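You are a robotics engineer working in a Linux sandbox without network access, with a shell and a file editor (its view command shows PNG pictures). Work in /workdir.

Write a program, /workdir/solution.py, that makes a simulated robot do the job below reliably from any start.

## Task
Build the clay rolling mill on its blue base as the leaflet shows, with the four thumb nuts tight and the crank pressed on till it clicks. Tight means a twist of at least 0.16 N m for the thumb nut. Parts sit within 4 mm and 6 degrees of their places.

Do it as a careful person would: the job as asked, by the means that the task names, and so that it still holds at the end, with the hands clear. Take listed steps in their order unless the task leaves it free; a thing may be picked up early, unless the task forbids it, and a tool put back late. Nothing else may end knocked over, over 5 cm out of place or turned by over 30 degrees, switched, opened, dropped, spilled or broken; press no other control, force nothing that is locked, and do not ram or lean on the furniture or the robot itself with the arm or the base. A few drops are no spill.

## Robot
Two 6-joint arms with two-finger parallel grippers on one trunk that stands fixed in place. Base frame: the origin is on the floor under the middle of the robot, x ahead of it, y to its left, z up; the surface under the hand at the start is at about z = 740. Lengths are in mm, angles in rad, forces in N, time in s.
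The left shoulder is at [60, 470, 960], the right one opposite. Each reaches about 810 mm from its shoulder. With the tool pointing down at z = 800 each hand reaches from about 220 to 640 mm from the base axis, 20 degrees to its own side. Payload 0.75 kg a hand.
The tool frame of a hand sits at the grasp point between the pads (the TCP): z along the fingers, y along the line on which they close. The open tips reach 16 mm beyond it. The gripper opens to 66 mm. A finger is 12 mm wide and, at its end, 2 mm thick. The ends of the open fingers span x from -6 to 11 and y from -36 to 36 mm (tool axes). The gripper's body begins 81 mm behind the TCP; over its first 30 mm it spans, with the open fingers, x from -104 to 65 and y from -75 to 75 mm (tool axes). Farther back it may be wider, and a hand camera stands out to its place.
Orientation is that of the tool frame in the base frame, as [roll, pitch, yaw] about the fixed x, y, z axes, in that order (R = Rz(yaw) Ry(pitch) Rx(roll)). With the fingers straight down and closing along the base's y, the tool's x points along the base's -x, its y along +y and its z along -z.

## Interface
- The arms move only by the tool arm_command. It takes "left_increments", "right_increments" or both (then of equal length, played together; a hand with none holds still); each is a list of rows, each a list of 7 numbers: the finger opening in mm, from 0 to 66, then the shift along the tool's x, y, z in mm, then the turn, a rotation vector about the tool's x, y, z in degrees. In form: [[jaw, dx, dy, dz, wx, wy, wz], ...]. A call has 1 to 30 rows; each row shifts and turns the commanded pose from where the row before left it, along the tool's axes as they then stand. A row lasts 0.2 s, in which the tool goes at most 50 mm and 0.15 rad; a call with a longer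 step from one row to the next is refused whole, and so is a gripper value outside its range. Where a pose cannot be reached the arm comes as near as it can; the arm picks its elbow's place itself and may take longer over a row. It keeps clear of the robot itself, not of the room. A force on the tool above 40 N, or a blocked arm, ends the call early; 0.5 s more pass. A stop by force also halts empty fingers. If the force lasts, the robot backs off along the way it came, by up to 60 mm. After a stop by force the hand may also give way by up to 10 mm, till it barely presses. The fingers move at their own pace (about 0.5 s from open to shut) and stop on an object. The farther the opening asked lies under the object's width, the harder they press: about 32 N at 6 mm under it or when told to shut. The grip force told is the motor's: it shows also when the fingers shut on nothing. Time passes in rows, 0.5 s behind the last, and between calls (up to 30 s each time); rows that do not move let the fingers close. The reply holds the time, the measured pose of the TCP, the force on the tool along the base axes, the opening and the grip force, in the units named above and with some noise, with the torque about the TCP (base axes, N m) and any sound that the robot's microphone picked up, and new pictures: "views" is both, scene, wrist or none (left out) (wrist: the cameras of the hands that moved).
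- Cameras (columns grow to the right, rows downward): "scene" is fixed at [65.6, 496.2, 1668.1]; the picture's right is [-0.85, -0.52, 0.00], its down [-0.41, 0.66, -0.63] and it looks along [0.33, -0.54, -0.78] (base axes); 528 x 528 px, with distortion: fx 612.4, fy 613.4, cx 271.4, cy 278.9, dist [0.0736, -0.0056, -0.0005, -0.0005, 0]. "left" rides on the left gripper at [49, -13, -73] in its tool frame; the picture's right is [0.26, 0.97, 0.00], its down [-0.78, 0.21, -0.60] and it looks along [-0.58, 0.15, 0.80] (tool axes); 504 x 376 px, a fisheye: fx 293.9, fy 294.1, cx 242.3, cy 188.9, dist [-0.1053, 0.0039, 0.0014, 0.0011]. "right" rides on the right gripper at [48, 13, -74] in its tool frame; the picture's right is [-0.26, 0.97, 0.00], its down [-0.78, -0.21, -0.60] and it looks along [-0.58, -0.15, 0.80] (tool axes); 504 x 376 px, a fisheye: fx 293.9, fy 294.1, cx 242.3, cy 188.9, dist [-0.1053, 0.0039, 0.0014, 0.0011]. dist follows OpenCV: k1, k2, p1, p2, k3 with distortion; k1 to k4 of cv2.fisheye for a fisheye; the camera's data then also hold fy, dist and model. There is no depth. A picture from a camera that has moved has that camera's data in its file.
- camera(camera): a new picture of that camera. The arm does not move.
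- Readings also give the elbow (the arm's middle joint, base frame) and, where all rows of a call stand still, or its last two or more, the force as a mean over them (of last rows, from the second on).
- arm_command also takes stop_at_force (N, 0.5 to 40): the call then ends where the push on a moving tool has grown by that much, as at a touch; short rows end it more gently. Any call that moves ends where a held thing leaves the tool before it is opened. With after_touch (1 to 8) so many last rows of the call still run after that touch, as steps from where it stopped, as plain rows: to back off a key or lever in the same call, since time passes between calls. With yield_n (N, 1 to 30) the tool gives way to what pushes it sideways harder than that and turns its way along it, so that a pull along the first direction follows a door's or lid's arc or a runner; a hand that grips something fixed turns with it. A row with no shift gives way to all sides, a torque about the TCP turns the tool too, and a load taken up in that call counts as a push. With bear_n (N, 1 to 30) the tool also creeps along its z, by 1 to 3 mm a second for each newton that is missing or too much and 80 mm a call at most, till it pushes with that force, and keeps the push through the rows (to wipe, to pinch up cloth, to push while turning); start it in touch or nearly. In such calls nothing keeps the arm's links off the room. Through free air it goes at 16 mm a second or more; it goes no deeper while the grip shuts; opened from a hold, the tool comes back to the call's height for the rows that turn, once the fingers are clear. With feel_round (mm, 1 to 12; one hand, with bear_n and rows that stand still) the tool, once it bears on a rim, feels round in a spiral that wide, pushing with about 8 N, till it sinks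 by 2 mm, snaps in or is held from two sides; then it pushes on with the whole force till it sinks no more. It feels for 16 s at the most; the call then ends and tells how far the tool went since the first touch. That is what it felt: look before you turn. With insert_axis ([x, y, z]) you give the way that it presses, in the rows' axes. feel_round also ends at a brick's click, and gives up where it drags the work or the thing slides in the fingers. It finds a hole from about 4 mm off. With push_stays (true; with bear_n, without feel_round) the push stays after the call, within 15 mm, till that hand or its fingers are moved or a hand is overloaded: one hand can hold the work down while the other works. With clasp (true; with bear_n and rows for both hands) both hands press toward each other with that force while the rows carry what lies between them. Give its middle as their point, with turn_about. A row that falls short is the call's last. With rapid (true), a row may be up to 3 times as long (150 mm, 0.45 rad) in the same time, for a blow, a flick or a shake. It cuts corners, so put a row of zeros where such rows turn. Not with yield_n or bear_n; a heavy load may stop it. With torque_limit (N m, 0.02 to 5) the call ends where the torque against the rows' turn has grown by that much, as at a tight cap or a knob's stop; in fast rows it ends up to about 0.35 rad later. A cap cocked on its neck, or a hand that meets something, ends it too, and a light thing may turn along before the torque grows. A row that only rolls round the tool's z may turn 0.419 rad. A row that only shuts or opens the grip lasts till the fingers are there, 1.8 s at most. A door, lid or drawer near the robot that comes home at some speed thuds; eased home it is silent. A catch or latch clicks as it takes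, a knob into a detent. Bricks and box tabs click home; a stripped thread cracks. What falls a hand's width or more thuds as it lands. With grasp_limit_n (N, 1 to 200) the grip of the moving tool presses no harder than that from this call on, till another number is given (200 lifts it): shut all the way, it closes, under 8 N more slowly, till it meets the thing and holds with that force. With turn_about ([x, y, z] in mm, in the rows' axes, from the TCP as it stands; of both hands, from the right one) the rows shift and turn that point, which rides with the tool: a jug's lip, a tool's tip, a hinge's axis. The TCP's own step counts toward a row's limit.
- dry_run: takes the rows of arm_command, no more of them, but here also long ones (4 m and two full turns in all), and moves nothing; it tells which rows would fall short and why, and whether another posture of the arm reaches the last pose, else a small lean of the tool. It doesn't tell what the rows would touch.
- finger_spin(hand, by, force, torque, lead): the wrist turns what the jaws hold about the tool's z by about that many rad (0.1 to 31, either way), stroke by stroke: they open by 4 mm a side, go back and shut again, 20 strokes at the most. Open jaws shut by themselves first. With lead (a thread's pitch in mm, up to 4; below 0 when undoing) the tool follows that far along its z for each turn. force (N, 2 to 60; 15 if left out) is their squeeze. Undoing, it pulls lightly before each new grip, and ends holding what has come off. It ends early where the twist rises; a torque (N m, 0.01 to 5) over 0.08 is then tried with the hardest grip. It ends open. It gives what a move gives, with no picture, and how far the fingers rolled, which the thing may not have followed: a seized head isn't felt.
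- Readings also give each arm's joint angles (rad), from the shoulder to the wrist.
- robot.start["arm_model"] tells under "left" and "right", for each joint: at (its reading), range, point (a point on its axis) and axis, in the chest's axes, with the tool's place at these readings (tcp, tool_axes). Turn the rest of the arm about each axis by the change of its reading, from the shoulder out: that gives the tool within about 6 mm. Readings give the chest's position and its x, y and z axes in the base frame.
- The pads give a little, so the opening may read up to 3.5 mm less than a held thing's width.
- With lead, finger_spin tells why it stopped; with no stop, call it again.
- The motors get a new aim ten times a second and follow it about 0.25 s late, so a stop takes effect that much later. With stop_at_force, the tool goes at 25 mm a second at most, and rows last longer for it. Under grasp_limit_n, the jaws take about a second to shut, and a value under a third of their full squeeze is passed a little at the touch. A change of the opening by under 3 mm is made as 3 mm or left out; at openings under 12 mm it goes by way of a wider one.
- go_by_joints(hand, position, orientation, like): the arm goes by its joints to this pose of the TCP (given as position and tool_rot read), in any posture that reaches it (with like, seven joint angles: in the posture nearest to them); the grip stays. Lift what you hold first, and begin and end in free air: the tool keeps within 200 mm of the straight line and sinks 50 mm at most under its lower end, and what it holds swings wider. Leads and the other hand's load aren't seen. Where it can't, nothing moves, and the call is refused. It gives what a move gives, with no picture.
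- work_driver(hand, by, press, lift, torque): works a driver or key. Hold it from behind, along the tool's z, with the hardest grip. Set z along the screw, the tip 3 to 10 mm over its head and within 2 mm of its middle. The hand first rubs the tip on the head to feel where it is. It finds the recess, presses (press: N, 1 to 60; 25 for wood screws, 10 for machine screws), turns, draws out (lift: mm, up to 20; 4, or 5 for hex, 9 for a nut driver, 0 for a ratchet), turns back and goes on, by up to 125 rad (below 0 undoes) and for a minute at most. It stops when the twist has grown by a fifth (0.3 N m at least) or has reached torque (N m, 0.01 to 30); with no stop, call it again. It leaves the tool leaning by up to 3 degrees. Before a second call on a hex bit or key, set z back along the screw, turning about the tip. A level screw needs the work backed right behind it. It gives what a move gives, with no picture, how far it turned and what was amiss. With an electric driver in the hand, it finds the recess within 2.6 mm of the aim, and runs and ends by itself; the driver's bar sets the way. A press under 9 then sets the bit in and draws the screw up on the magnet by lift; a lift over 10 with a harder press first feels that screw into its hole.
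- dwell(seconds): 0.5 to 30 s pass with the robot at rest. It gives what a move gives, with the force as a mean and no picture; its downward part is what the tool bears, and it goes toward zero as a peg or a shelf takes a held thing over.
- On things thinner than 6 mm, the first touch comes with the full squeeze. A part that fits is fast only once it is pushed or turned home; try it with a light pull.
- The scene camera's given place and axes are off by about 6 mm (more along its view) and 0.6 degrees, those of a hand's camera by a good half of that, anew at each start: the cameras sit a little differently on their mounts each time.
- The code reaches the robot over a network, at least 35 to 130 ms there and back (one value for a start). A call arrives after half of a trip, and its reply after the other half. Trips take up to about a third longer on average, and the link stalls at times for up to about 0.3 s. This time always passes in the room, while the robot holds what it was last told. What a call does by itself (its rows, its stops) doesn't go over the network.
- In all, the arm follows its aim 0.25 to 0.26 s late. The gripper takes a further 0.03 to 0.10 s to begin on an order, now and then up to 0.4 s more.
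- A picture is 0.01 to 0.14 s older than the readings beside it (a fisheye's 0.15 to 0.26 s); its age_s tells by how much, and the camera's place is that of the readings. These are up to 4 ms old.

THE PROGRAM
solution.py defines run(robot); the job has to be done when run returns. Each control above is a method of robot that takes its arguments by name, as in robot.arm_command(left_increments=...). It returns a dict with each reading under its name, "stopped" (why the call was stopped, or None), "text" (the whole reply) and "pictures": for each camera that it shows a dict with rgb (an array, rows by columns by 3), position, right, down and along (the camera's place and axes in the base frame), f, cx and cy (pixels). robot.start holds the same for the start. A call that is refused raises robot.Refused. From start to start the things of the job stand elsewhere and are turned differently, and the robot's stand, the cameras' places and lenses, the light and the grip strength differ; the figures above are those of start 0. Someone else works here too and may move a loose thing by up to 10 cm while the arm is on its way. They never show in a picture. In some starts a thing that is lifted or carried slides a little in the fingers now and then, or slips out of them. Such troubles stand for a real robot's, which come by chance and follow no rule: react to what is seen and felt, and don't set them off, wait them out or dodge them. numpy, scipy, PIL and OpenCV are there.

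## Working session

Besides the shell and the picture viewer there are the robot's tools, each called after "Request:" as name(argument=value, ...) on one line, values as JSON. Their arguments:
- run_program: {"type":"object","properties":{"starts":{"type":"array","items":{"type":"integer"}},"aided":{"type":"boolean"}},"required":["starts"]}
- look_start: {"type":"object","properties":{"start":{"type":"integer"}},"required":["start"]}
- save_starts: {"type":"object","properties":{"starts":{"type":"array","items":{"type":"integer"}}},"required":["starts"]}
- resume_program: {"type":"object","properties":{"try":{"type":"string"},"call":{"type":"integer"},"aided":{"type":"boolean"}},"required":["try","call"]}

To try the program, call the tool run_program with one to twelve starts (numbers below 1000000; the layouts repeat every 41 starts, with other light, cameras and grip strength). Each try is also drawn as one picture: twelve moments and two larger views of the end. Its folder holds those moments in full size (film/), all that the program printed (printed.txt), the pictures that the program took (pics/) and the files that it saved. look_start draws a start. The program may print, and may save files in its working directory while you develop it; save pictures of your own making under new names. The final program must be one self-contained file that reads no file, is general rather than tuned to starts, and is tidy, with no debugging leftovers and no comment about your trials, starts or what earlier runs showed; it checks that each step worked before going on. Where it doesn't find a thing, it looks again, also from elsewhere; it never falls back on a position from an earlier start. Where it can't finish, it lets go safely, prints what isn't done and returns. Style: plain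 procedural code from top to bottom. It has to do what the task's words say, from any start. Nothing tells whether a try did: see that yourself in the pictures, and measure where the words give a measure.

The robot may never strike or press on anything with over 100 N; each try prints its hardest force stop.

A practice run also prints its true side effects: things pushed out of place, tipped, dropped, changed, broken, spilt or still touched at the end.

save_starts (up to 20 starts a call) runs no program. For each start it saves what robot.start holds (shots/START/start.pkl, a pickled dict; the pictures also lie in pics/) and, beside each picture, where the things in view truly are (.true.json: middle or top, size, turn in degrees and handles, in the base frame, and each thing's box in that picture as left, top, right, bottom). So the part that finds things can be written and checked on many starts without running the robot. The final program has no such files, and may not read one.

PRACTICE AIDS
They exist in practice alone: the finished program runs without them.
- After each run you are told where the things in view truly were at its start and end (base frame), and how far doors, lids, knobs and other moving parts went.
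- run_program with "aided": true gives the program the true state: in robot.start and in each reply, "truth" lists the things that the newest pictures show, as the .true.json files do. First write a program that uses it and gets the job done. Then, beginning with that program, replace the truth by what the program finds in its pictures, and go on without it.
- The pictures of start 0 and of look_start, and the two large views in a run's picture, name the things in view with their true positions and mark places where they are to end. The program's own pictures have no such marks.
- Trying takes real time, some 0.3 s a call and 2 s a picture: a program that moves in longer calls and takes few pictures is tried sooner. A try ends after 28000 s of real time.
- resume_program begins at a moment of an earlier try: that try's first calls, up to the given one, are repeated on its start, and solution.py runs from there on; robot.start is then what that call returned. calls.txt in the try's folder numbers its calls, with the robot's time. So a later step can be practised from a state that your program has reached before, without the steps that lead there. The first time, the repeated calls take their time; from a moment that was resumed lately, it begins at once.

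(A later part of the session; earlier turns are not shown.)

```bash
cd /workdir && cat dev/src/g_order.py dev/src/h_hands.py
```

```text
# ---------------------------------------------------------------- planning the build

def make_seat(kind, p, entry, out=Z):
    """entry: how far from its seat, in the direction `out`, a part first meets what guides it there."""
    return Record(kind=kind, pose=shift(p), entry=entry, out=out, part=None, fitting=None,
                  doubtful=False, tight=False, done=False)


def make_seats():
    """The parts' places on the base, in the order of the leaflet."""
    def blocks(kind, z):
        return [make_seat(kind, (0, s * STUD_Y, z), STUD_TOP - z) for s in (1, -1)]

    return [*blocks(BEARING, PLATE), make_seat(IDLER, (0, 0, 46), 16),
            *(make_seat(BOARD, (s * POCKET_X, 0, 8), 8) for s in (1, -1)),
            *blocks(SPACER, 46), make_seat(DRIVER, (0, 0, 83), 16), *blocks(CAP, 83),
            *(make_seat(NUT, (t * STUD_X, s * STUD_Y, 113), 13) for s in (1, -1) for t in (1, -1)),
            make_seat(CRANK, (0, -81, 83), 17, -Y)]


def wanted(job, kind):
    return sum(seat.kind is kind and seat.part is None for seat in job.seats)


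def loose(job, kind):
    """The parts of a kind that still lie on the table, from left to right."""
    return sorted([t for t in of_kind(job, kind) if t.carrier is None][:wanted(job, kind)], key=lambda t: -spot(t)[1])


def all_there(job, kind):
    return len(loose(job, kind)) == wanted(job, kind)


def pairs(job):
    """Each empty seat with the loose part that is meant for it."""
    waiting = {kind.name: loose(job, kind) for kind in KINDS}
    return [(seat, waiting[seat.kind.name].pop(0))
            for seat in job.seats if seat.part is None and waiting[seat.kind.name]]


def mill_cloud(job, T, seat):
    """The mill on a base at T, as it stands when a seat's turn comes."""
    earlier = job.seats[:[s is seat for s in job.seats].index(True)]
    return apply(T, np.vstack([BASE.cloud] + [apply(s.pose, s.kind.cloud) for s in earlier]))


def along(route):
    return [between(A, B, share) for A, B in zip(route, route[1:]) for share in np.linspace(0, 1, 9)]


def swept(route):
    """Points of the table that the base's plate passes over."""
    plate = np.array(list(product(np.linspace(-75, 75, 17), np.linspace(-90, 90, 19), [0])))
    return np.vstack([apply(T, plate) for T in along(route)])


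def in_lane(thing, route):
    """Whether the base would come too near to a thing on its route."""
    P = apply(place_of(thing), thing.kind.cloud[::3])
    P[:, 2] = np.maximum(TABLE, P[:, 2] - 20)
    gaps = [distance(BASE.solids[:1], apply(inverse(T), P)).min() for T in along(route)]
    return min(gaps) < min(9, gaps[0] - 1)


def awkwardness(job, T):
    """How far the arms have to stretch to the studs and pockets of a base at T."""
    tools = [pointing(apply(T, (s * STUD_X, t * STUD_Y, STUD_TOP + 30))) for s in PAIR for t in PAIR]
    tools.append(pointing(apply(T, (POCKET_X - 25, 0, 80))))
    return sum((max(0, min(reach(arm, tool) for arm in job.arms) - EASY_REACH) / 28) ** 2 for tool in tools)


def route_for_base(job):
    """Poses through which the base can slide to where the arms reach all of it easily."""
    here, options = upright(job.base), []
    nearest = min(max(job.edge + 82, 335), here[0, 3])
    for x, y in product(nearest + np.array([0, 10, 20]), range(-50, 51, 10)):
        goal = shift((x, y, TABLE))
        for route in ([here, goal], [here, shift((x, here[1, 3], TABLE)), goal]):
            kinds = [t.kind for t in job.things if t is not job.base and t.carrier is None and in_lane(t, route)]
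            effort = sum(100 if kind in (REST, IDLER, DRIVER) else 1 for kind in kinds) + 0.3 * len(route)
            options.append((awkwardness(job, goal) + apart(here, goal)[0] / 80 + effort, route))
    return min(options, key=lambda o: o[0])[1]


def stud_hold(job, arm, route):
    """The best pose of the tool, in the base's frame, for drawing it by the near stud on the arm's side."""
    others, best = obstacles(job, job.base), (np.inf, None)
    for height, yaw, lean in product((55, 70, 85), (30, 45, 60, 75), (15, 22, 29, 36, 43)):
        tool = pointing((-STUD_X, arm.side * STUD_Y, height), -arm.side * yaw, lean)
        cost = max(strain(arm, T @ tool) for T in route) + height / 20
        if cost < best[0] and (arm.side * apply(tool, HAND_CORNERS)[:, 1]).min() > 12:
            room = min(clearance(job, backed(T @ tool, by), 26, np.vstack([others, apply(T, BASE.cloud)]))
                       for T in (route[0], between(*route[:2], 0.5), *route[1:]) for by in (0, 20, 40))
            if cost + crowding(room - 2) < best[0]:
                best = cost + crowding(room - 2), tool
    return best[1]


def fitters_of(fitting):
    """The arms that can fit a part without much trouble."""
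    return list({arm.name: arm for cost, arm, _ in fitting if cost < fitting[0][0] + 4}.values())


def for_arms(arms, holds):
    return sorted(((hold.cost, arm, hold) for arm in arms for hold in holds), key=lambda h: h[0])


def way_aside(job, thing, keep_clear, rough=False):
    """A way of moving a thing, as it lies, to any place where the hands can go on with it."""
    stance = stance_of(thing)
    stance = stance if stance.then else thing.kind.standing
    takes = ways_to_take(job, thing, stance.holds, rough=rough)
    return way_round(job, thing, takes, stance, for_arms(job.arms, stance.onward), keep_clear, obstacles(job, thing))


def way_to_free(job, thing, keep_clear):
    """A way of moving aside a neighbour that keeps the hands from a thing; else the thing itself, taken askew."""
    for other in sorted(job.things, key=lambda t: norm(spot(t) - spot(thing)))[1:5]:
        if other.carrier is None and other.kind not in (BASE, REST, IDLER, DRIVER):
            for freed in ways_to_take(job, thing, stance_of(thing).holds, other)[:1]:
                tool = place_of(thing) @ freed.tool
                hand = apply(tool, np.array(list(product((-20, 20, 60), range(-70, 71, 20), range(-150, 20, 10)))))
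                way = way_aside(job, other, np.vstack([keep_clear, hand]))
                if way.cost < np.inf:
                    return way
    return way_aside(job, thing, keep_clear, rough=True)


def way_to_raise(job, thing, keep_clear):
    """A way of turning a thing that has fallen over onto its next side; else a step toward that."""
    stance = stance_of(thing)
    way = way_round(job, thing, ways_to_take(job, thing, stance.onward), stance.then,
                    for_arms(job.arms, stance.then.onward), keep_clear, obstacles(job, thing))
    if way.cost == np.inf:
        way = way_aside(job, thing, keep_clear)
    return way if way.cost < np.inf else way_to_free(job, thing, keep_clear)


def next_move(job, thing, fitting, mill, keep_clear):
    """Where to set a part down so that it can be fitted to the mill; else a step toward that."""
    if stance_of(thing).then:
        return way_to_raise(job, thing, keep_clear)
    kind, takes, fitters = thing.kind, ways_to_take(job, thing, thing.kind.holds), fitters_of(fitting)
    if not takes:
        return way_to_free(job, thing, keep_clear)
    later = np.vstack([obstacles(job, thing, job.base), mill])
    way = way_round(job, thing, takes, kind.standing, fitting, keep_clear, later)
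    if way.cost == np.inf and not any(w.arm is arm for w in takes for arm in fitters):
        onward = for_arms(fitters, kind.holds)
        way = way_round(job, thing, takes, kind.standing, onward, NO_POINTS, obstacles(job, thing))
    return way_aside(job, thing, keep_clear) if way.cost == np.inf and len(keep_clear) else way


def next_clearing(job, route):
    """The way of moving the next part that has to go before the base is drawn along its route."""
    for seat, thing in sorted(pairs(job), key=lambda pair: abs(spot(pair[1])[1] - route[-1][1, 3]) + spot(pair[1])[0]):
        mill = mill_cloud(job, route[-1], seat)
        seat.fitting = seat.fitting or fitting_holds(job, seat, route[-1], mill)
        holds, cloud = for_arms(fitters_of(seat.fitting), thing.kind.holds), np.vstack([obstacles(job, job.base), mill])
        if thing.kind not in (IDLER, DRIVER) and thing.moves < 3 and (
                in_lane(thing, route) or direct_way(job, thing.kind, place_of(thing), holds, cloud).cost == np.inf):
            way = next_move(job, thing, seat.fitting, mill, swept(route))
            if way.cost < np.inf:
                return way
    return None


# ---------------------------------------------------------------- looking, taking and setting down

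# Where the left hand looks from at first: place, bearing and lean. The right hand does the same, mirrored.
SURVEY = [((300, 70, 965), -15, 0), ((390, 120, 965), -50, 5), ((400, 210, 960), 0, -10),
          ((270, 220, 945), 10, -10), ((260, 420, 945), 0, -10), ((420, 420, 950), 0, -10),
          ((520, 320, 960), -25, -10), ((450, 150, 965), -100, 10), ((330, 120, 930), 40, 10)]
PARKED = ((230, 400, 1000), 0, 0)


def sided(arm, p, yaw, lean):
    return pointing(np.multiply(p, (1, arm.side, 1)), arm.side * yaw, lean)


def swing(job, arm, T):
    """Moves by the joints to a pose high over the table."""
    follow(job, arm, np.linspace(arm.joints, joints_of(arm, T), 8)[1:])


def look(job, arm):
    """Takes a picture with a hand's camera and learns from it. A base that has been missed is sought all around."""
    rest(job, arm, views="wrist")
    view = study(job, arm, job.reply["pictures"][arm.name])
    if job.base.missed > 1:
        steps = range(-105, 106, 35)
        guesses = [shift((x, y, 0)) @ upright(job.base) @ spin(Z * a * DEG)
                   for x, y, a in product(steps, steps, (0, -16, 16)) if np.hypot(x, y) < 125]
        refit(job, view, arm, job.base, guesses, (12, 12, 0), (0, 0, 6))
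    map_table(job, arm, view)
    return view


def park(job, arm):
    if apart(arm.read, sided(arm, *PARKED))[0] > 60:
        travel(job, arm, sided(arm, *PARKED), alone=False)


def travel(job, arm, T, alone=True):
    """Brings the tool to T over the top of everything, with the other hand out of the way."""
    for other in job.arms:
        if alone and other is not arm:
            park(job, other)
    realign(job, arm)
    for _ in range(3):
        if follow(job, arm, path_to(job, arm, T), 35 if arm.held is None else 25):
            return
    arm.setbacks.append(T)
    raise Trouble(f"the {arm.name} arm is held up")


def survey(job):
    """Looks over the whole table with both hands' cameras. Each further survey does so from a little higher up."""
    replies, higher = [], shift(Z * 0.4 * min(job.looks, 100))
    for arm in job.arms:
        realign(job, arm)
    swing(job, job.arms[1], sided(job.arms[1], *PARKED))
    for arm in job.arms:
        for pose in SURVEY:
            swing(job, arm, higher @ sided(arm, *pose))
            rest(job, arm, views="wrist")
            replies.append((arm, job.reply))
        arm.mount = find_mount(arm, [reply["pictures"][arm.name] for _, reply in replies[-len(SURVEY):]])
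        swing(job, arm, sided(arm, *PARKED))
    study_all(job, replies)
    note_reply(job, job.reply)
    if not of_kind(job, BASE):
        raise Trouble("the base is not in sight")
    job.base = of_kind(job, BASE)[0]
    if abs(heading(job.base.pose)) > np.pi / 2:
        put_on_table(job, job.base, job.base.pose @ spin(Z * np.pi), 2, 1)
    rollers = of_kind(job, IDLER)[:1] + of_kind(job, DRIVER)[:1]
    if len(rollers) == 2:
        middle = np.mean([spot(t) for t in rollers], 0)
        add_thing(job, REST, frame(upright(rollers[0])[:3, :3], [*middle[:2], TABLE]), 0, 0)
    find_bounds(job)
    for thing in job.things:
        if not in_work_area(job, spot(thing)):
            forget(job, thing)
    job.last_place.clear()
    return True


def just_seen(job, thing):
    return known(job, thing) and thing.seen_at == job.looks


def views_of(job, p, heights=(945,)):
    """Poses from which a hand's camera shows a place from different sides, the nearest and easiest first."""
    views, cloud = [], obstacles(job)
    for yaw in range(-180, 180, 60):
        options = []
        for arm, far, lean in product(job.arms, np.subtract(heights, p[2]), (-5, 15, 35, 50)):
            wish = pointing(p, yaw, lean) @ shift((25 + far / 12, 0, -far))
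            T = within_reach(arm, wish, FULL_REACH - 22)
            options.append((strain(arm, T) + apart(wish, T)[0] / 8 + abs(yaw) / 60 + far / 20 + lean / 8, arm, T))
        for cost, arm, T in sorted(options, key=lambda o: o[0]):
            if cost < 35 and T[0, 3] > 200 and clearance(job, T, 66, cloud) > 20:
                views.append((cost, arm, T))
                break
    return [view[1:] for view in sorted(views, key=lambda v: v[0])]


def look_from(job, arm, T):
    arm.jaw = 66.0
    travel(job, arm, T)
    return look(job, arm)


def examine(job, kind, p):
    """Looks from three sides, close by, at a place where a thing has turned up, may have fallen or gave trouble."""
    lowest = TABLE + min(2 * kind.radius, 110) + 30
    shots = []
    for arm, T in views_of(job, p, np.arange(lowest, 980, 25))[:3]:
        view = look_from(job, arm, T)
        shots.append((arm, job.reply, view))
    if len(shots) > 1:
        find_fallen(job, kind, p, shots)


def look_for(job, kind, found, widely):
    """Looks around where a thing of this kind was last, then widely over the table, till found() holds."""
    views = views_of(job, job.last_place[kind.name])[:3] if kind.name in job.last_place and not found() else []
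    views += [(arm, shift(Z * up) @ sided(arm, p, yaw + aside, lean))
              for up, aside in ((0, 0), (-35, 40)) for arm in job.arms for p, yaw, lean in SURVEY if widely]
    examined, patches = [], []
    while True:
        for p in [middle_of(t) for t in of_kind(job, kind) if t.doubtful] + ([] if found() else patches):
            if len(examined) < 6 and all(norm(p - q) > 35 for q in examined):
                examined.append(p)
                examine(job, kind, p)
        for thing in of_kind(job, kind):
            thing.doubtful = False
        if found() or not views:
            return found()
        view = look_from(job, *views.pop(0))
        patches = [] if kind is BASE else stray_places(job, view, kind)


def search(job, kind, found):
    if not look_for(job, kind, found, widely=True):
        raise Lost(f"no {kind.name} is in sight")


def find_base(job):
    job.last_place[BASE.name] = spot(job.base)
    search(job, BASE, lambda: job.base.missed < 2)


def need_mill(job):
    """Makes sure that the last picture showed the base and its parts as expected, unless they were hidden."""
    mill = mill_of(job)
    if max(t.shown for t in mill) > 0.25 and sum(t.shown * (just_seen(job, t) - 0.12) for t in mill) < 0:
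        job.base.missed += 2
        raise Trouble("the base is not where it was")


def on_mill(job, thing):
    return (np.abs(apply(inverse(place_of(job.base)), spot(thing))[:2]) < BASE.solids[0].b[:2]).all()


def take(job, thing, way):
    """Takes a thing from where it lies."""
    arm, planned, name = way.arm, place_of(thing), thing.kind.name
    arm.jaw, thing.doubtful = way.jaw, not on_mill(job, thing)
    for back in (65, 25):
        T = backed(place_of(thing) @ way.tool, back)
        if back > 25:
            travel(job, arm, T)
        else:
            glide(job, arm, T)
        look(job, arm)
        if not just_seen(job, thing) or max(apart(planned, place_of(thing)) / np.array([8, 60])) > 1:
            raise Trouble(f"the {name} is not where it was")
    T = place_of(thing) @ way.tool
    settle(job, arm, backed(T, 25), 1.2, tries=4)
    glide(job, arm, shift(Z) @ T, 8)
    if settle(job, arm, T, 1.0, slack=(0.5, 0.5, 0.6), tries=6) > 4.5:
        arm.setbacks.append(T)
        glide(job, arm, backed(T, 65))
        raise Trouble(f"the fingers do not get round the {name}")
    off = to_step(inverse(true_pose(arm)) @ T) * [1, 0, 1, 0, 1, 0]
    grip(job, arm, 0)
    if not near_width(arm, way.hold.width):
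        arm.setbacks.append(T)
        grip(job, arm, way.jaw)
        glide(job, arm, backed(T, 65))
        raise Trouble(f"the fingers missed the {name}")
    thing.lay, thing.doubtful = thing.lay if on_mill(job, thing) else place_of(thing), False
    thing.carrier, thing.pose, arm.held, arm.width = arm, from_step(off) @ way.held, thing, way.hold.width
    loosen_in_hand(job, arm, 1.5, 2, afresh=True)
    glide(job, arm, within_reach(arm, shift(Z * 22) @ T), 8)
    check_hand(job, arm)


def loosen_in_hand(job, arm, mm, degrees, afresh=False):
    """A held thing is centred by the pads, but may slide along them and swivel between them."""
    loosen(job, arm.held, (mm, 0.25 * afresh, mm), (0.6 * afresh, degrees, 0.8 * afresh), afresh, true_pose(arm))


def check_hand(job, arm):
    """Takes a look, and finds anew how the thing sits in the fingers."""
    loosen_in_hand(job, arm, 0.4, 0.7)
    view = look(job, arm)
    slips = [shift((x, 0, z)) @ spin(Y * a * DEG, 12 * Z) for x, z, a in product((0, -6, 6), (0, -6, 6), (0, -12, 12))]
    refit(job, view, arm, arm.held, [S @ arm.held.pose for S in slips], (2.5, 0.2, 2.5), (0.5, 5, 0.5), true_pose(arm))


def let_go(job, arm, opening, back=45):
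    """Opens the fingers without a jerk and draws them back."""
    thing, T = arm.held, true_pose(arm)
    grip(job, arm, opening)
    arm.held = None
    put_on_table(job, thing, T @ thing.pose, 2, 2)
    glide(job, arm, backed(true_pose(arm), back), 10)


def feed(job, arm, T, pace=6.0, extra=0.0):
    """Lowers the tool to T, or `extra` farther if it can. Tells how far it falls short."""
    glide(job, arm, shift(-Z * extra) @ T, pace)
    for _ in range(2):
        short = (true_pose(arm) - T)[2, 3]
        if short > 1:
            nudge(job, arm, correction(arm, shift(Z * max(0, short - 5)) @ T, np.zeros(3), (0.5, 0.5, 0.5))[0])
    return (true_pose(arm) - T)[2, 3]


def way_down(job, arm, goal):
    """Where, at or near the goal, the held thing can come to stand, and the small tilt with which it has to land."""
    thing, anew = arm.held, goal is not arm.held.lay
    shifts = [0 * X] + [s * 10 * axis for s, axis in product(PAIR, (X, Y)) if anew]
    goals = [(T, extra + abs(a) / 4 + norm(v) / 2) for a, v in product((0, 12, -12), shifts)
             for T, extra in alike_goals(thing.kind, shift(v) @ spin(Z * a * DEG, goal[:3, 3]) @ goal)]
    for degrees in (0, 6, -6):
        tilt = spin(Y * degrees * DEG, thing.pose[:3, 3])
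        way = way_to_put(job, arm, goals, inverse(tilt @ thing.pose), arm.width + 6, obstacles(job), grace=2.5)
        if way.cost < np.inf:
            return way.goal, tilt
    if anew:
        raise Trouble(f"the {thing.kind.name} cannot be set down as it is held")
    return goal, np.eye(4)


def set_down(job, arm, goal):
    """Stands the held thing on the table. Any place but the one it came from has to be still free."""
    thing, anew = arm.held, goal is not arm.held.lay
    goal, tilt = way_down(job, arm, goal)
    travel(job, arm, within_reach(arm, shift(Z * 20) @ goal @ inverse(tilt @ thing.pose)))
    check_hand(job, arm)
    if anew and distance(thing.kind.solids, apply(inverse(goal), obstacles(job))).min() < 2:
        raise Trouble(f"there is no room for the {thing.kind.name}")
    T = goal @ inverse(tilt @ thing.pose)
    settle(job, arm, shift(Z * 12) @ T, 2, tries=3)
    if feed(job, arm, T, extra=1.5) > 6 and anew:
        raise Trouble(f"the {thing.kind.name} does not come down on the table")
    let_go(job, arm, arm.width + 10)
    put_on_table(job, thing, frame(goal[:3, :3], [*spot(thing)[:2], goal[2, 3]]), 2, 3)
    look(job, arm)


def move_part(job, way):
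    way.thing.moves += 1
    take(job, way.thing, way.take)
    set_down(job, way.take.arm, way.goal)


def empty_hands(job):
    """Puts back whatever a hand still holds."""
    for arm in job.arms:
        if arm.held is not None:
            set_down(job, arm, arm.held.lay)
```

```bash
cd /workdir && sed -n '1,157p;268,520p' dev/src/i_task.py
```

```text
# ---------------------------------------------------------------- the job

def both_to(job, poses, pace=6.0):
    """Moves both tools at once, in step, on straight lines."""
    count = int(max(apart(arm.aim, T)[0] for arm, T in zip(job.arms, poses)) / pace) + 1
    moves = []
    for arm, T in zip(job.arms, poses):
        path = [joints_for(arm, between(arm.aim, T, (k + 1) / count)) for k in range(count)]
        moves.append((arm, aims_along(arm, path)))
        arm.aim = T
    return play(job, moves)


def draw_base(job, route):
    """Takes the base by its two near studs and slides it along the route."""
    holds = [stud_hold(job, arm, route) for arm in job.arms]
    if any(hold is None for hold in holds):
        raise Trouble("the hands cannot get at the base's studs")
    for arm, hold in zip(job.arms, holds):
        arm.jaw = 26.0
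        travel(job, arm, backed(place_of(job.base) @ hold, 75), alone=arm is job.arms[0])
        look(job, arm)
        need_mill(job)
        if apart(route[0], place_of(job.base))[0] > 15:
            return
        glide(job, arm, backed(place_of(job.base) @ hold, 40))
        settle(job, arm, backed(place_of(job.base) @ hold, 40), 1.5)
        glide(job, arm, place_of(job.base) @ hold, 8)
        settle(job, arm, place_of(job.base) @ hold, 1.0)
    for arm in job.arms:
        grip(job, arm, 0)
        arm.aim = true_pose(arm)
    if all(near_width(arm, 8) for arm in job.arms):
        aimed = here = upright(job.base)
        holds = [inverse(here) @ true_pose(arm) for arm in job.arms]
        for goal in route[1:]:
            for _ in range(9):
                miss = goal[:3, 3] - here[:3, 3]
                if norm(miss) < 4 and abs(heading(here)) < 1.5 * DEG or apart(aimed, here)[0] > 45:
                    break
                aimed = shift(miss * min(1, 45 / norm(miss))) @ aimed @ spin(-0.6 * Z * heading(here))
                ended = both_to(job, [aimed @ hold for hold in holds])
                left, right = (true_pose(arm)[:3, 3] for arm in job.arms)
                spans = [holds[0][:3, 3] - holds[1][:3, 3], left - right]
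                R = turn(Z * np.diff([np.arctan2(v[1], v[0]) for v in spans])[0])
                middle = (left + right - R @ (holds[0][:3, 3] + holds[1][:3, 3])) / 2
                here = frame(R, [*middle[:2], TABLE])
                if not ended:
                    aimed = here
                    for arm in job.arms:
                        arm.aim = true_pose(arm)
        both_to(job, [true_pose(arm) for arm in job.arms])
        put_on_table(job, job.base, here, 5, 3)
    for arm in job.arms:
        grip(job, arm, 26)
    for arm in job.arms:
        glide(job, arm, backed(true_pose(arm), 75))
        look(job, arm)
    for arm in job.arms:
        park(job, arm)


def persist(job, tries, step, *arguments):
    """Repeats a step till it tells that it is done. After a mishap it starts anew from what is seen."""
    trouble = Trouble("it takes too many steps")
    for _ in range(tries):
        try:
            empty_hands(job)
            if step(job, *arguments):
                return
        except Lost:
            raise
        except Trouble as mishap:
            trouble = mishap
    raise trouble


def bring_base_near(job):
    """One step toward having the base where both hands can work on it upright."""
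    find_base(job)
    if job.route is None or apart(job.route[0], place_of(job.base))[0] > 15:
        job.route = route_for_base(job)
    if awkwardness(job, upright(job.base)) < awkwardness(job, job.route[-1]) + 1.5:
        return True
    for kind in KINDS[1:]:
        search(job, kind, lambda: all_there(job, kind))
    way = next_clearing(job, job.route)
    if way is None:
        draw_base(job, job.route)
    else:
        move_part(job, way)
    return False


# ---------------------------------------------------------------- fitting the parts

ROLL_END, PITCH, TIGHT = 2.8, 1.25, 0.3


def tool_for(job, arm, seat, distance_out):
    """Where the tool stands when the part that it holds is that far from its seat."""
    return place_of(job.base) @ shift(seat.out * distance_out) @ seat.goal @ inverse(arm.held.pose)


def way_left(job, seat, thing):
    return seat.out @ (inverse(place_of(job.base)) @ place_of(thing) - seat.goal)[:3, 3]


def aim_at_seat(job, arm, seat):
    """Chooses how the held part is to sit, from how it lies in the fingers now."""
    way = way_to_fit(job, arm, seat, place_of(job.base), inverse(arm.held.pose), arm.width, obstacles(job), 2.5)
    if way.cost == np.inf:
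        raise Trouble(f"the {seat.kind.name} cannot be fitted as it is held")
    seat.goal, seat.drop = inverse(place_of(job.base)) @ way.goal, way.drop


def back_out(job, arm, seat):
    """Gives up on a part that does not go in. Its like may be in the seat already."""
    seat.doubtful = seat.kind.count > 1
    glide(job, arm, tool_for(job, arm, seat, seat.entry + 22), 8)
    raise Trouble(f"the {seat.kind.name} does not go in")


def rub_on(job, arm, seat):
    """Bears the crank's hub lightly on the end of the shaft and rubs it round. Tells whether it has slipped on."""
    glide(job, arm, tool_for(job, arm, seat, 9), 3)
    for k in range(9):
        left, aside = way_left(job, seat, arm.held), 0.5 * np.sqrt(k) * turn(Y * 2.4 * k)[:, 2]
        if left < 13.7:
            return True
        T = shift(aside) @ tool_for(job, arm, seat, left)
        nudge(job, arm, correction(arm, T, arm.held.pose[:3, 3], (0.3,) * 3)[0])
    return False


def start_part(job, arm, seat):
    """Brings the held part onto its studs or its shaft, or into its grooves. Tells how far it has still to go."""
    depth = 9 if seat.kind in (NUT, CRANK) else max(seat.drop, seat.entry - 14)
    u, v = across(seat.out)
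    for aside in (0 * u, 0 * u, u, -u, v, -v):
        glide(job, arm, tool_for(job, arm, seat, seat.entry + 5), 8)
        if settle(job, arm, tool_for(job, arm, seat, seat.entry + 5), 1.0, arm.held.pose[:3, 3], tries=5) > 8:
            break
        check_hand(job, arm)
        aside = shift(1.5 * aside)
        settle(job, arm, aside @ tool_for(job, arm, seat, seat.entry + 4), 0.4, arm.held.pose[:3, 3])
        if seat.kind is CRANK:
            entered = rub_on(job, arm, seat)
        else:
            entered = feed(job, arm, aside @ tool_for(job, arm, seat, depth), 3) < 3.5
        if entered:
            return depth
    back_out(job, arm, seat)


        if seat.tight:
            return
        if not grip_nut(job, arm, seat):
            break
        height = nut_height(seat)
    grip(job, arm, 37)


def press_crank(job, arm, seat):
    """Presses the crank along its shaft, straight and ever harder, till it clicks, and lets it go."""
    hub, inward, job.clicked = arm.held.pose[:3, 3], -place_of(job.base)[:3, :3] @ seat.out, False
    for _ in range(8):
        left = way_left(job, seat, arm.held)
        if left > 2 and not job.clicked:
            nudge(job, arm, correction(arm, tool_for(job, arm, seat, left - 2.5), hub, (0.5,) * 3)[0])
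    for force in range(6, 32, 2):
        left = way_left(job, seat, arm.held)
        if -30 < left < 9 and not job.clicked:
            push(job, arm, tool_for(job, arm, seat, left), hub, force * inward)
    ease(job, arm)
    slid = -way_left(job, seat, arm.held)
    if slid > 2:
        put_on_table(job, job.base, shift(slid * inward) @ job.base.pose, 1.5 + slid / 5, 1 + slid / 8)
    if not job.clicked:
        glide(job, arm, tool_for(job, arm, seat, seat.entry + 15), 5)
        raise Trouble("the crank does not click")
    grip(job, arm, 14)
    hand_over(job, arm, seat, seat.goal)
    glide(job, arm, shift(-3 * Y) @ backed(true_pose(arm), 25), 8)


def sits(job, arm, seat):
    """Takes a look, and tells whether the part is in its seat rather than hung up above it or gone."""
    if seat.kind is CRANK:
        guesses = [seat.pose @ spin(Y * a * DEG) for a in range(0, 360, 12)]
    else:
        guesses = [shift(Z * up) @ seat.goal @ spin(7 * DEG * tilt)
                   for up in (0, 4, 8, 14, *range(20, int(seat.entry) + 5, 8)) for tilt in (0 * X, X, -X, Y, -Y)]
    refit(job, look(job, arm), arm, seat.part, guesses, 1.5, 3)
    off, axis = inverse(seat.goal) @ seat.part.pose, 1 if seat.kind in (IDLER, DRIVER, CRANK) else 2
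    return just_seen(job, seat.part) and norm(off[:3, 3]) < 4.5 and off[axis, axis] > np.cos(6 * DEG)


def check_seat(job, arm, seat):
    """Draws the hand back and looks at a fitted part from up to three places. One that does not sit is loose again."""
    glide(job, arm, shift(Z * 30) @ true_pose(arm))
    thing, views = seat.part, views_of(job, spot(seat.part))[:2]
    while not sits(job, arm, seat):
        if not views:
            need_mill(job)
            if not just_seen(job, thing):
                seat.part = None
                forget(job, thing)
            elif seat.kind is not NUT:
                seat.part, thing.pose, thing.carrier = None, place_of(thing), None
                loosen(job, thing, 2, 2, afresh=True)
            raise Trouble(f"the {seat.kind.name} does not sit in its place")
        arm, T = views.pop(0)
        arm.jaw = 66.0
        travel(job, arm, T)
        hand_over(job, arm, seat, seat.goal)
    seat.done = seat.kind is not NUT or seat.tight


def fit_part(job, arm, seat):
    """Brings the held part to its seat, leaves it there and makes sure that it sits."""
    aim_at_seat(job, arm, seat)
    travel(job, arm, tool_for(job, arm, seat, seat.entry + 22))
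    check_hand(job, arm)
    need_mill(job)
    aim_at_seat(job, arm, seat)
    if apart(true_pose(arm), tool_for(job, arm, seat, seat.entry + 22))[1] > 25:
        travel(job, arm, tool_for(job, arm, seat, seat.entry + 22))
    depth = tuck_board(job, arm, seat) if seat.kind is BOARD else start_part(job, arm, seat)
    if seat.kind is NUT:
        tighten(job, arm, seat, 7.0)
    elif seat.kind is CRANK:
        press_crank(job, arm, seat)
    else:
        lower_part(job, arm, seat, depth)
    check_seat(job, arm, seat)


def return_to_seat(job, seat):
    """Goes back to a nut that is not tight, or sees whether a part that fell over its seat has dropped into it."""
    find_base(job)
    site, cloud = place_of(job.base), obstacles(job, seat.part)
    _, arm, hold = fitting_holds(job, seat, site, cloud)[0]
    T = way_to_fit(job, arm, seat, site, hold.tool, hold.width, cloud).goal @ hold.tool
    arm.jaw, seat.goal = 42.0 if seat.kind is NUT else 66.0, seat.pose
    seat.part = seat.part or add_thing(job, seat.kind, seat.pose, 1, 1)
    hand_over(job, arm, seat, seat.pose)
    travel(job, arm, backed(T, 50))
    if seat.kind is NUT:
        sits(job, arm, seat)
        if just_seen(job, seat.part) and grip_nut(job, arm, seat):
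            tighten(job, arm, seat, nut_height(seat))
        grip(job, arm, 37)
    check_seat(job, arm, seat)


def fill_seat(job, seat):
    """One step toward having a part in this seat."""
    fallen, job.fallen, p = job.fallen, None, apply(place_of(job.base), seat.pose[:3, 3])
    over_seat = fallen is seat.kind and norm((job.last_place[fallen.name] - p)[:2]) < 15
    if seat.part is not None or seat.doubtful or over_seat and seat.kind is not CRANK:
        seat.doubtful = False
        return_to_seat(job, seat)
        return seat.done
    if fallen is not None:
        look_for(job, fallen, lambda: all_there(job, fallen), widely=False)
    if seat is job.seats[0] and not bring_base_near(job):
        return False
    find_base(job)
    search(job, seat.kind, lambda: loose(job, seat.kind))
    thing = max(loose(job, seat.kind), key=lambda t: on_mill(job, t))
    site, cloud = place_of(job.base), obstacles(job, thing)
    fitting = fitting_holds(job, seat, site, cloud)
    way = direct_way(job, seat.kind, place_of(thing), [] if stance_of(thing).then else fitting, cloud)
    if way.cost < np.inf:
        take(job, thing, way)
        fit_part(job, way.arm, seat)
        return seat.done
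    way = next_move(job, thing, fitting, mill_cloud(job, site, seat), NO_POINTS)
    if way.cost == np.inf:
        thing.doubtful = not on_mill(job, thing)
        raise Trouble(f"no hand gets hold of the {seat.kind.name}")
    move_part(job, way)
    return False


def begin(robot):
    arms = [make_arm(robot.start, name) for name in ("left", "right")]
    return Record(robot=robot, arms=arms, seats=make_seats(), things=[], base=None, route=None, looks=0,
                  edge=195, leaflet=(700, 0), last_place={}, fallen=None, clicked=False,
                  watched=np.zeros(len(GRID)), bare=np.zeros(len(GRID)))


def clear_hands(job):
    for arm in job.arms:
        park(job, arm)
    return True


def run(robot):
    job = begin(robot)
    try:
        persist(job, 3, survey)
        for seat in job.seats:
            if not seat.done:
                persist(job, 40 if seat is job.seats[0] else 14, fill_seat, seat)
    except Exception as trouble:
        print(f"Stopped: {trouble}. Not fitted:", ", ".join(seat.kind.name for seat in job.seats if not seat.done))
    try:
        persist(job, 3, clear_hands)
    except Trouble as trouble:
        print(f"The hands are not clear: {trouble}.")
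```

```bash
cd /workdir && cat dev/src/[a-y]*.py > solution.py && python3 -m py_compile solution.py && wc solution.py && (python3 -m pyflakes solution.py 2>&1 | head); grep -n -i -E "open\(|pickle|truth|DEV|print\(|imwrite|time\.|#.*(trial|earlier|tried|start [0-9])" solution.py | cut -c1-170; awk 'length>120' solution.py | wc -l; python3 - <<'E'
import ast,re
src=open('/workdir/solution.py').read();t=ast.parse(src)
names=[n.name for n in t.body if isinstance(n,ast.FunctionDef)]
print('dups',[n for n in set(names) if names.count(n)>1])
print('unused',[n for n in names if len(re.findall(r'\b'+n+r'\b',src))<2])
g=[x.id for n in t.body if isinstance(n,ast.Assign) for tt in n.targets for x in ast.walk(tt) if isinstance(x,ast.Name)]
print('unused const',[n for n in g if len(re.findall(r'\b'+n+r'\b',src))<2])
E
cp solution.py dev/final_a.py
```

```text
  2484  15485 113547 solution.py
python3.13: No module named pyflakes
2480:        print(f"Stopped: {trouble}. Not fitted:", ", ".join(seat.kind.name for seat in job.seats if not seat.done))
2484:        print(f"The hands are not clear: {trouble}.")
0
dups []
unused ['run']
unused const []
```

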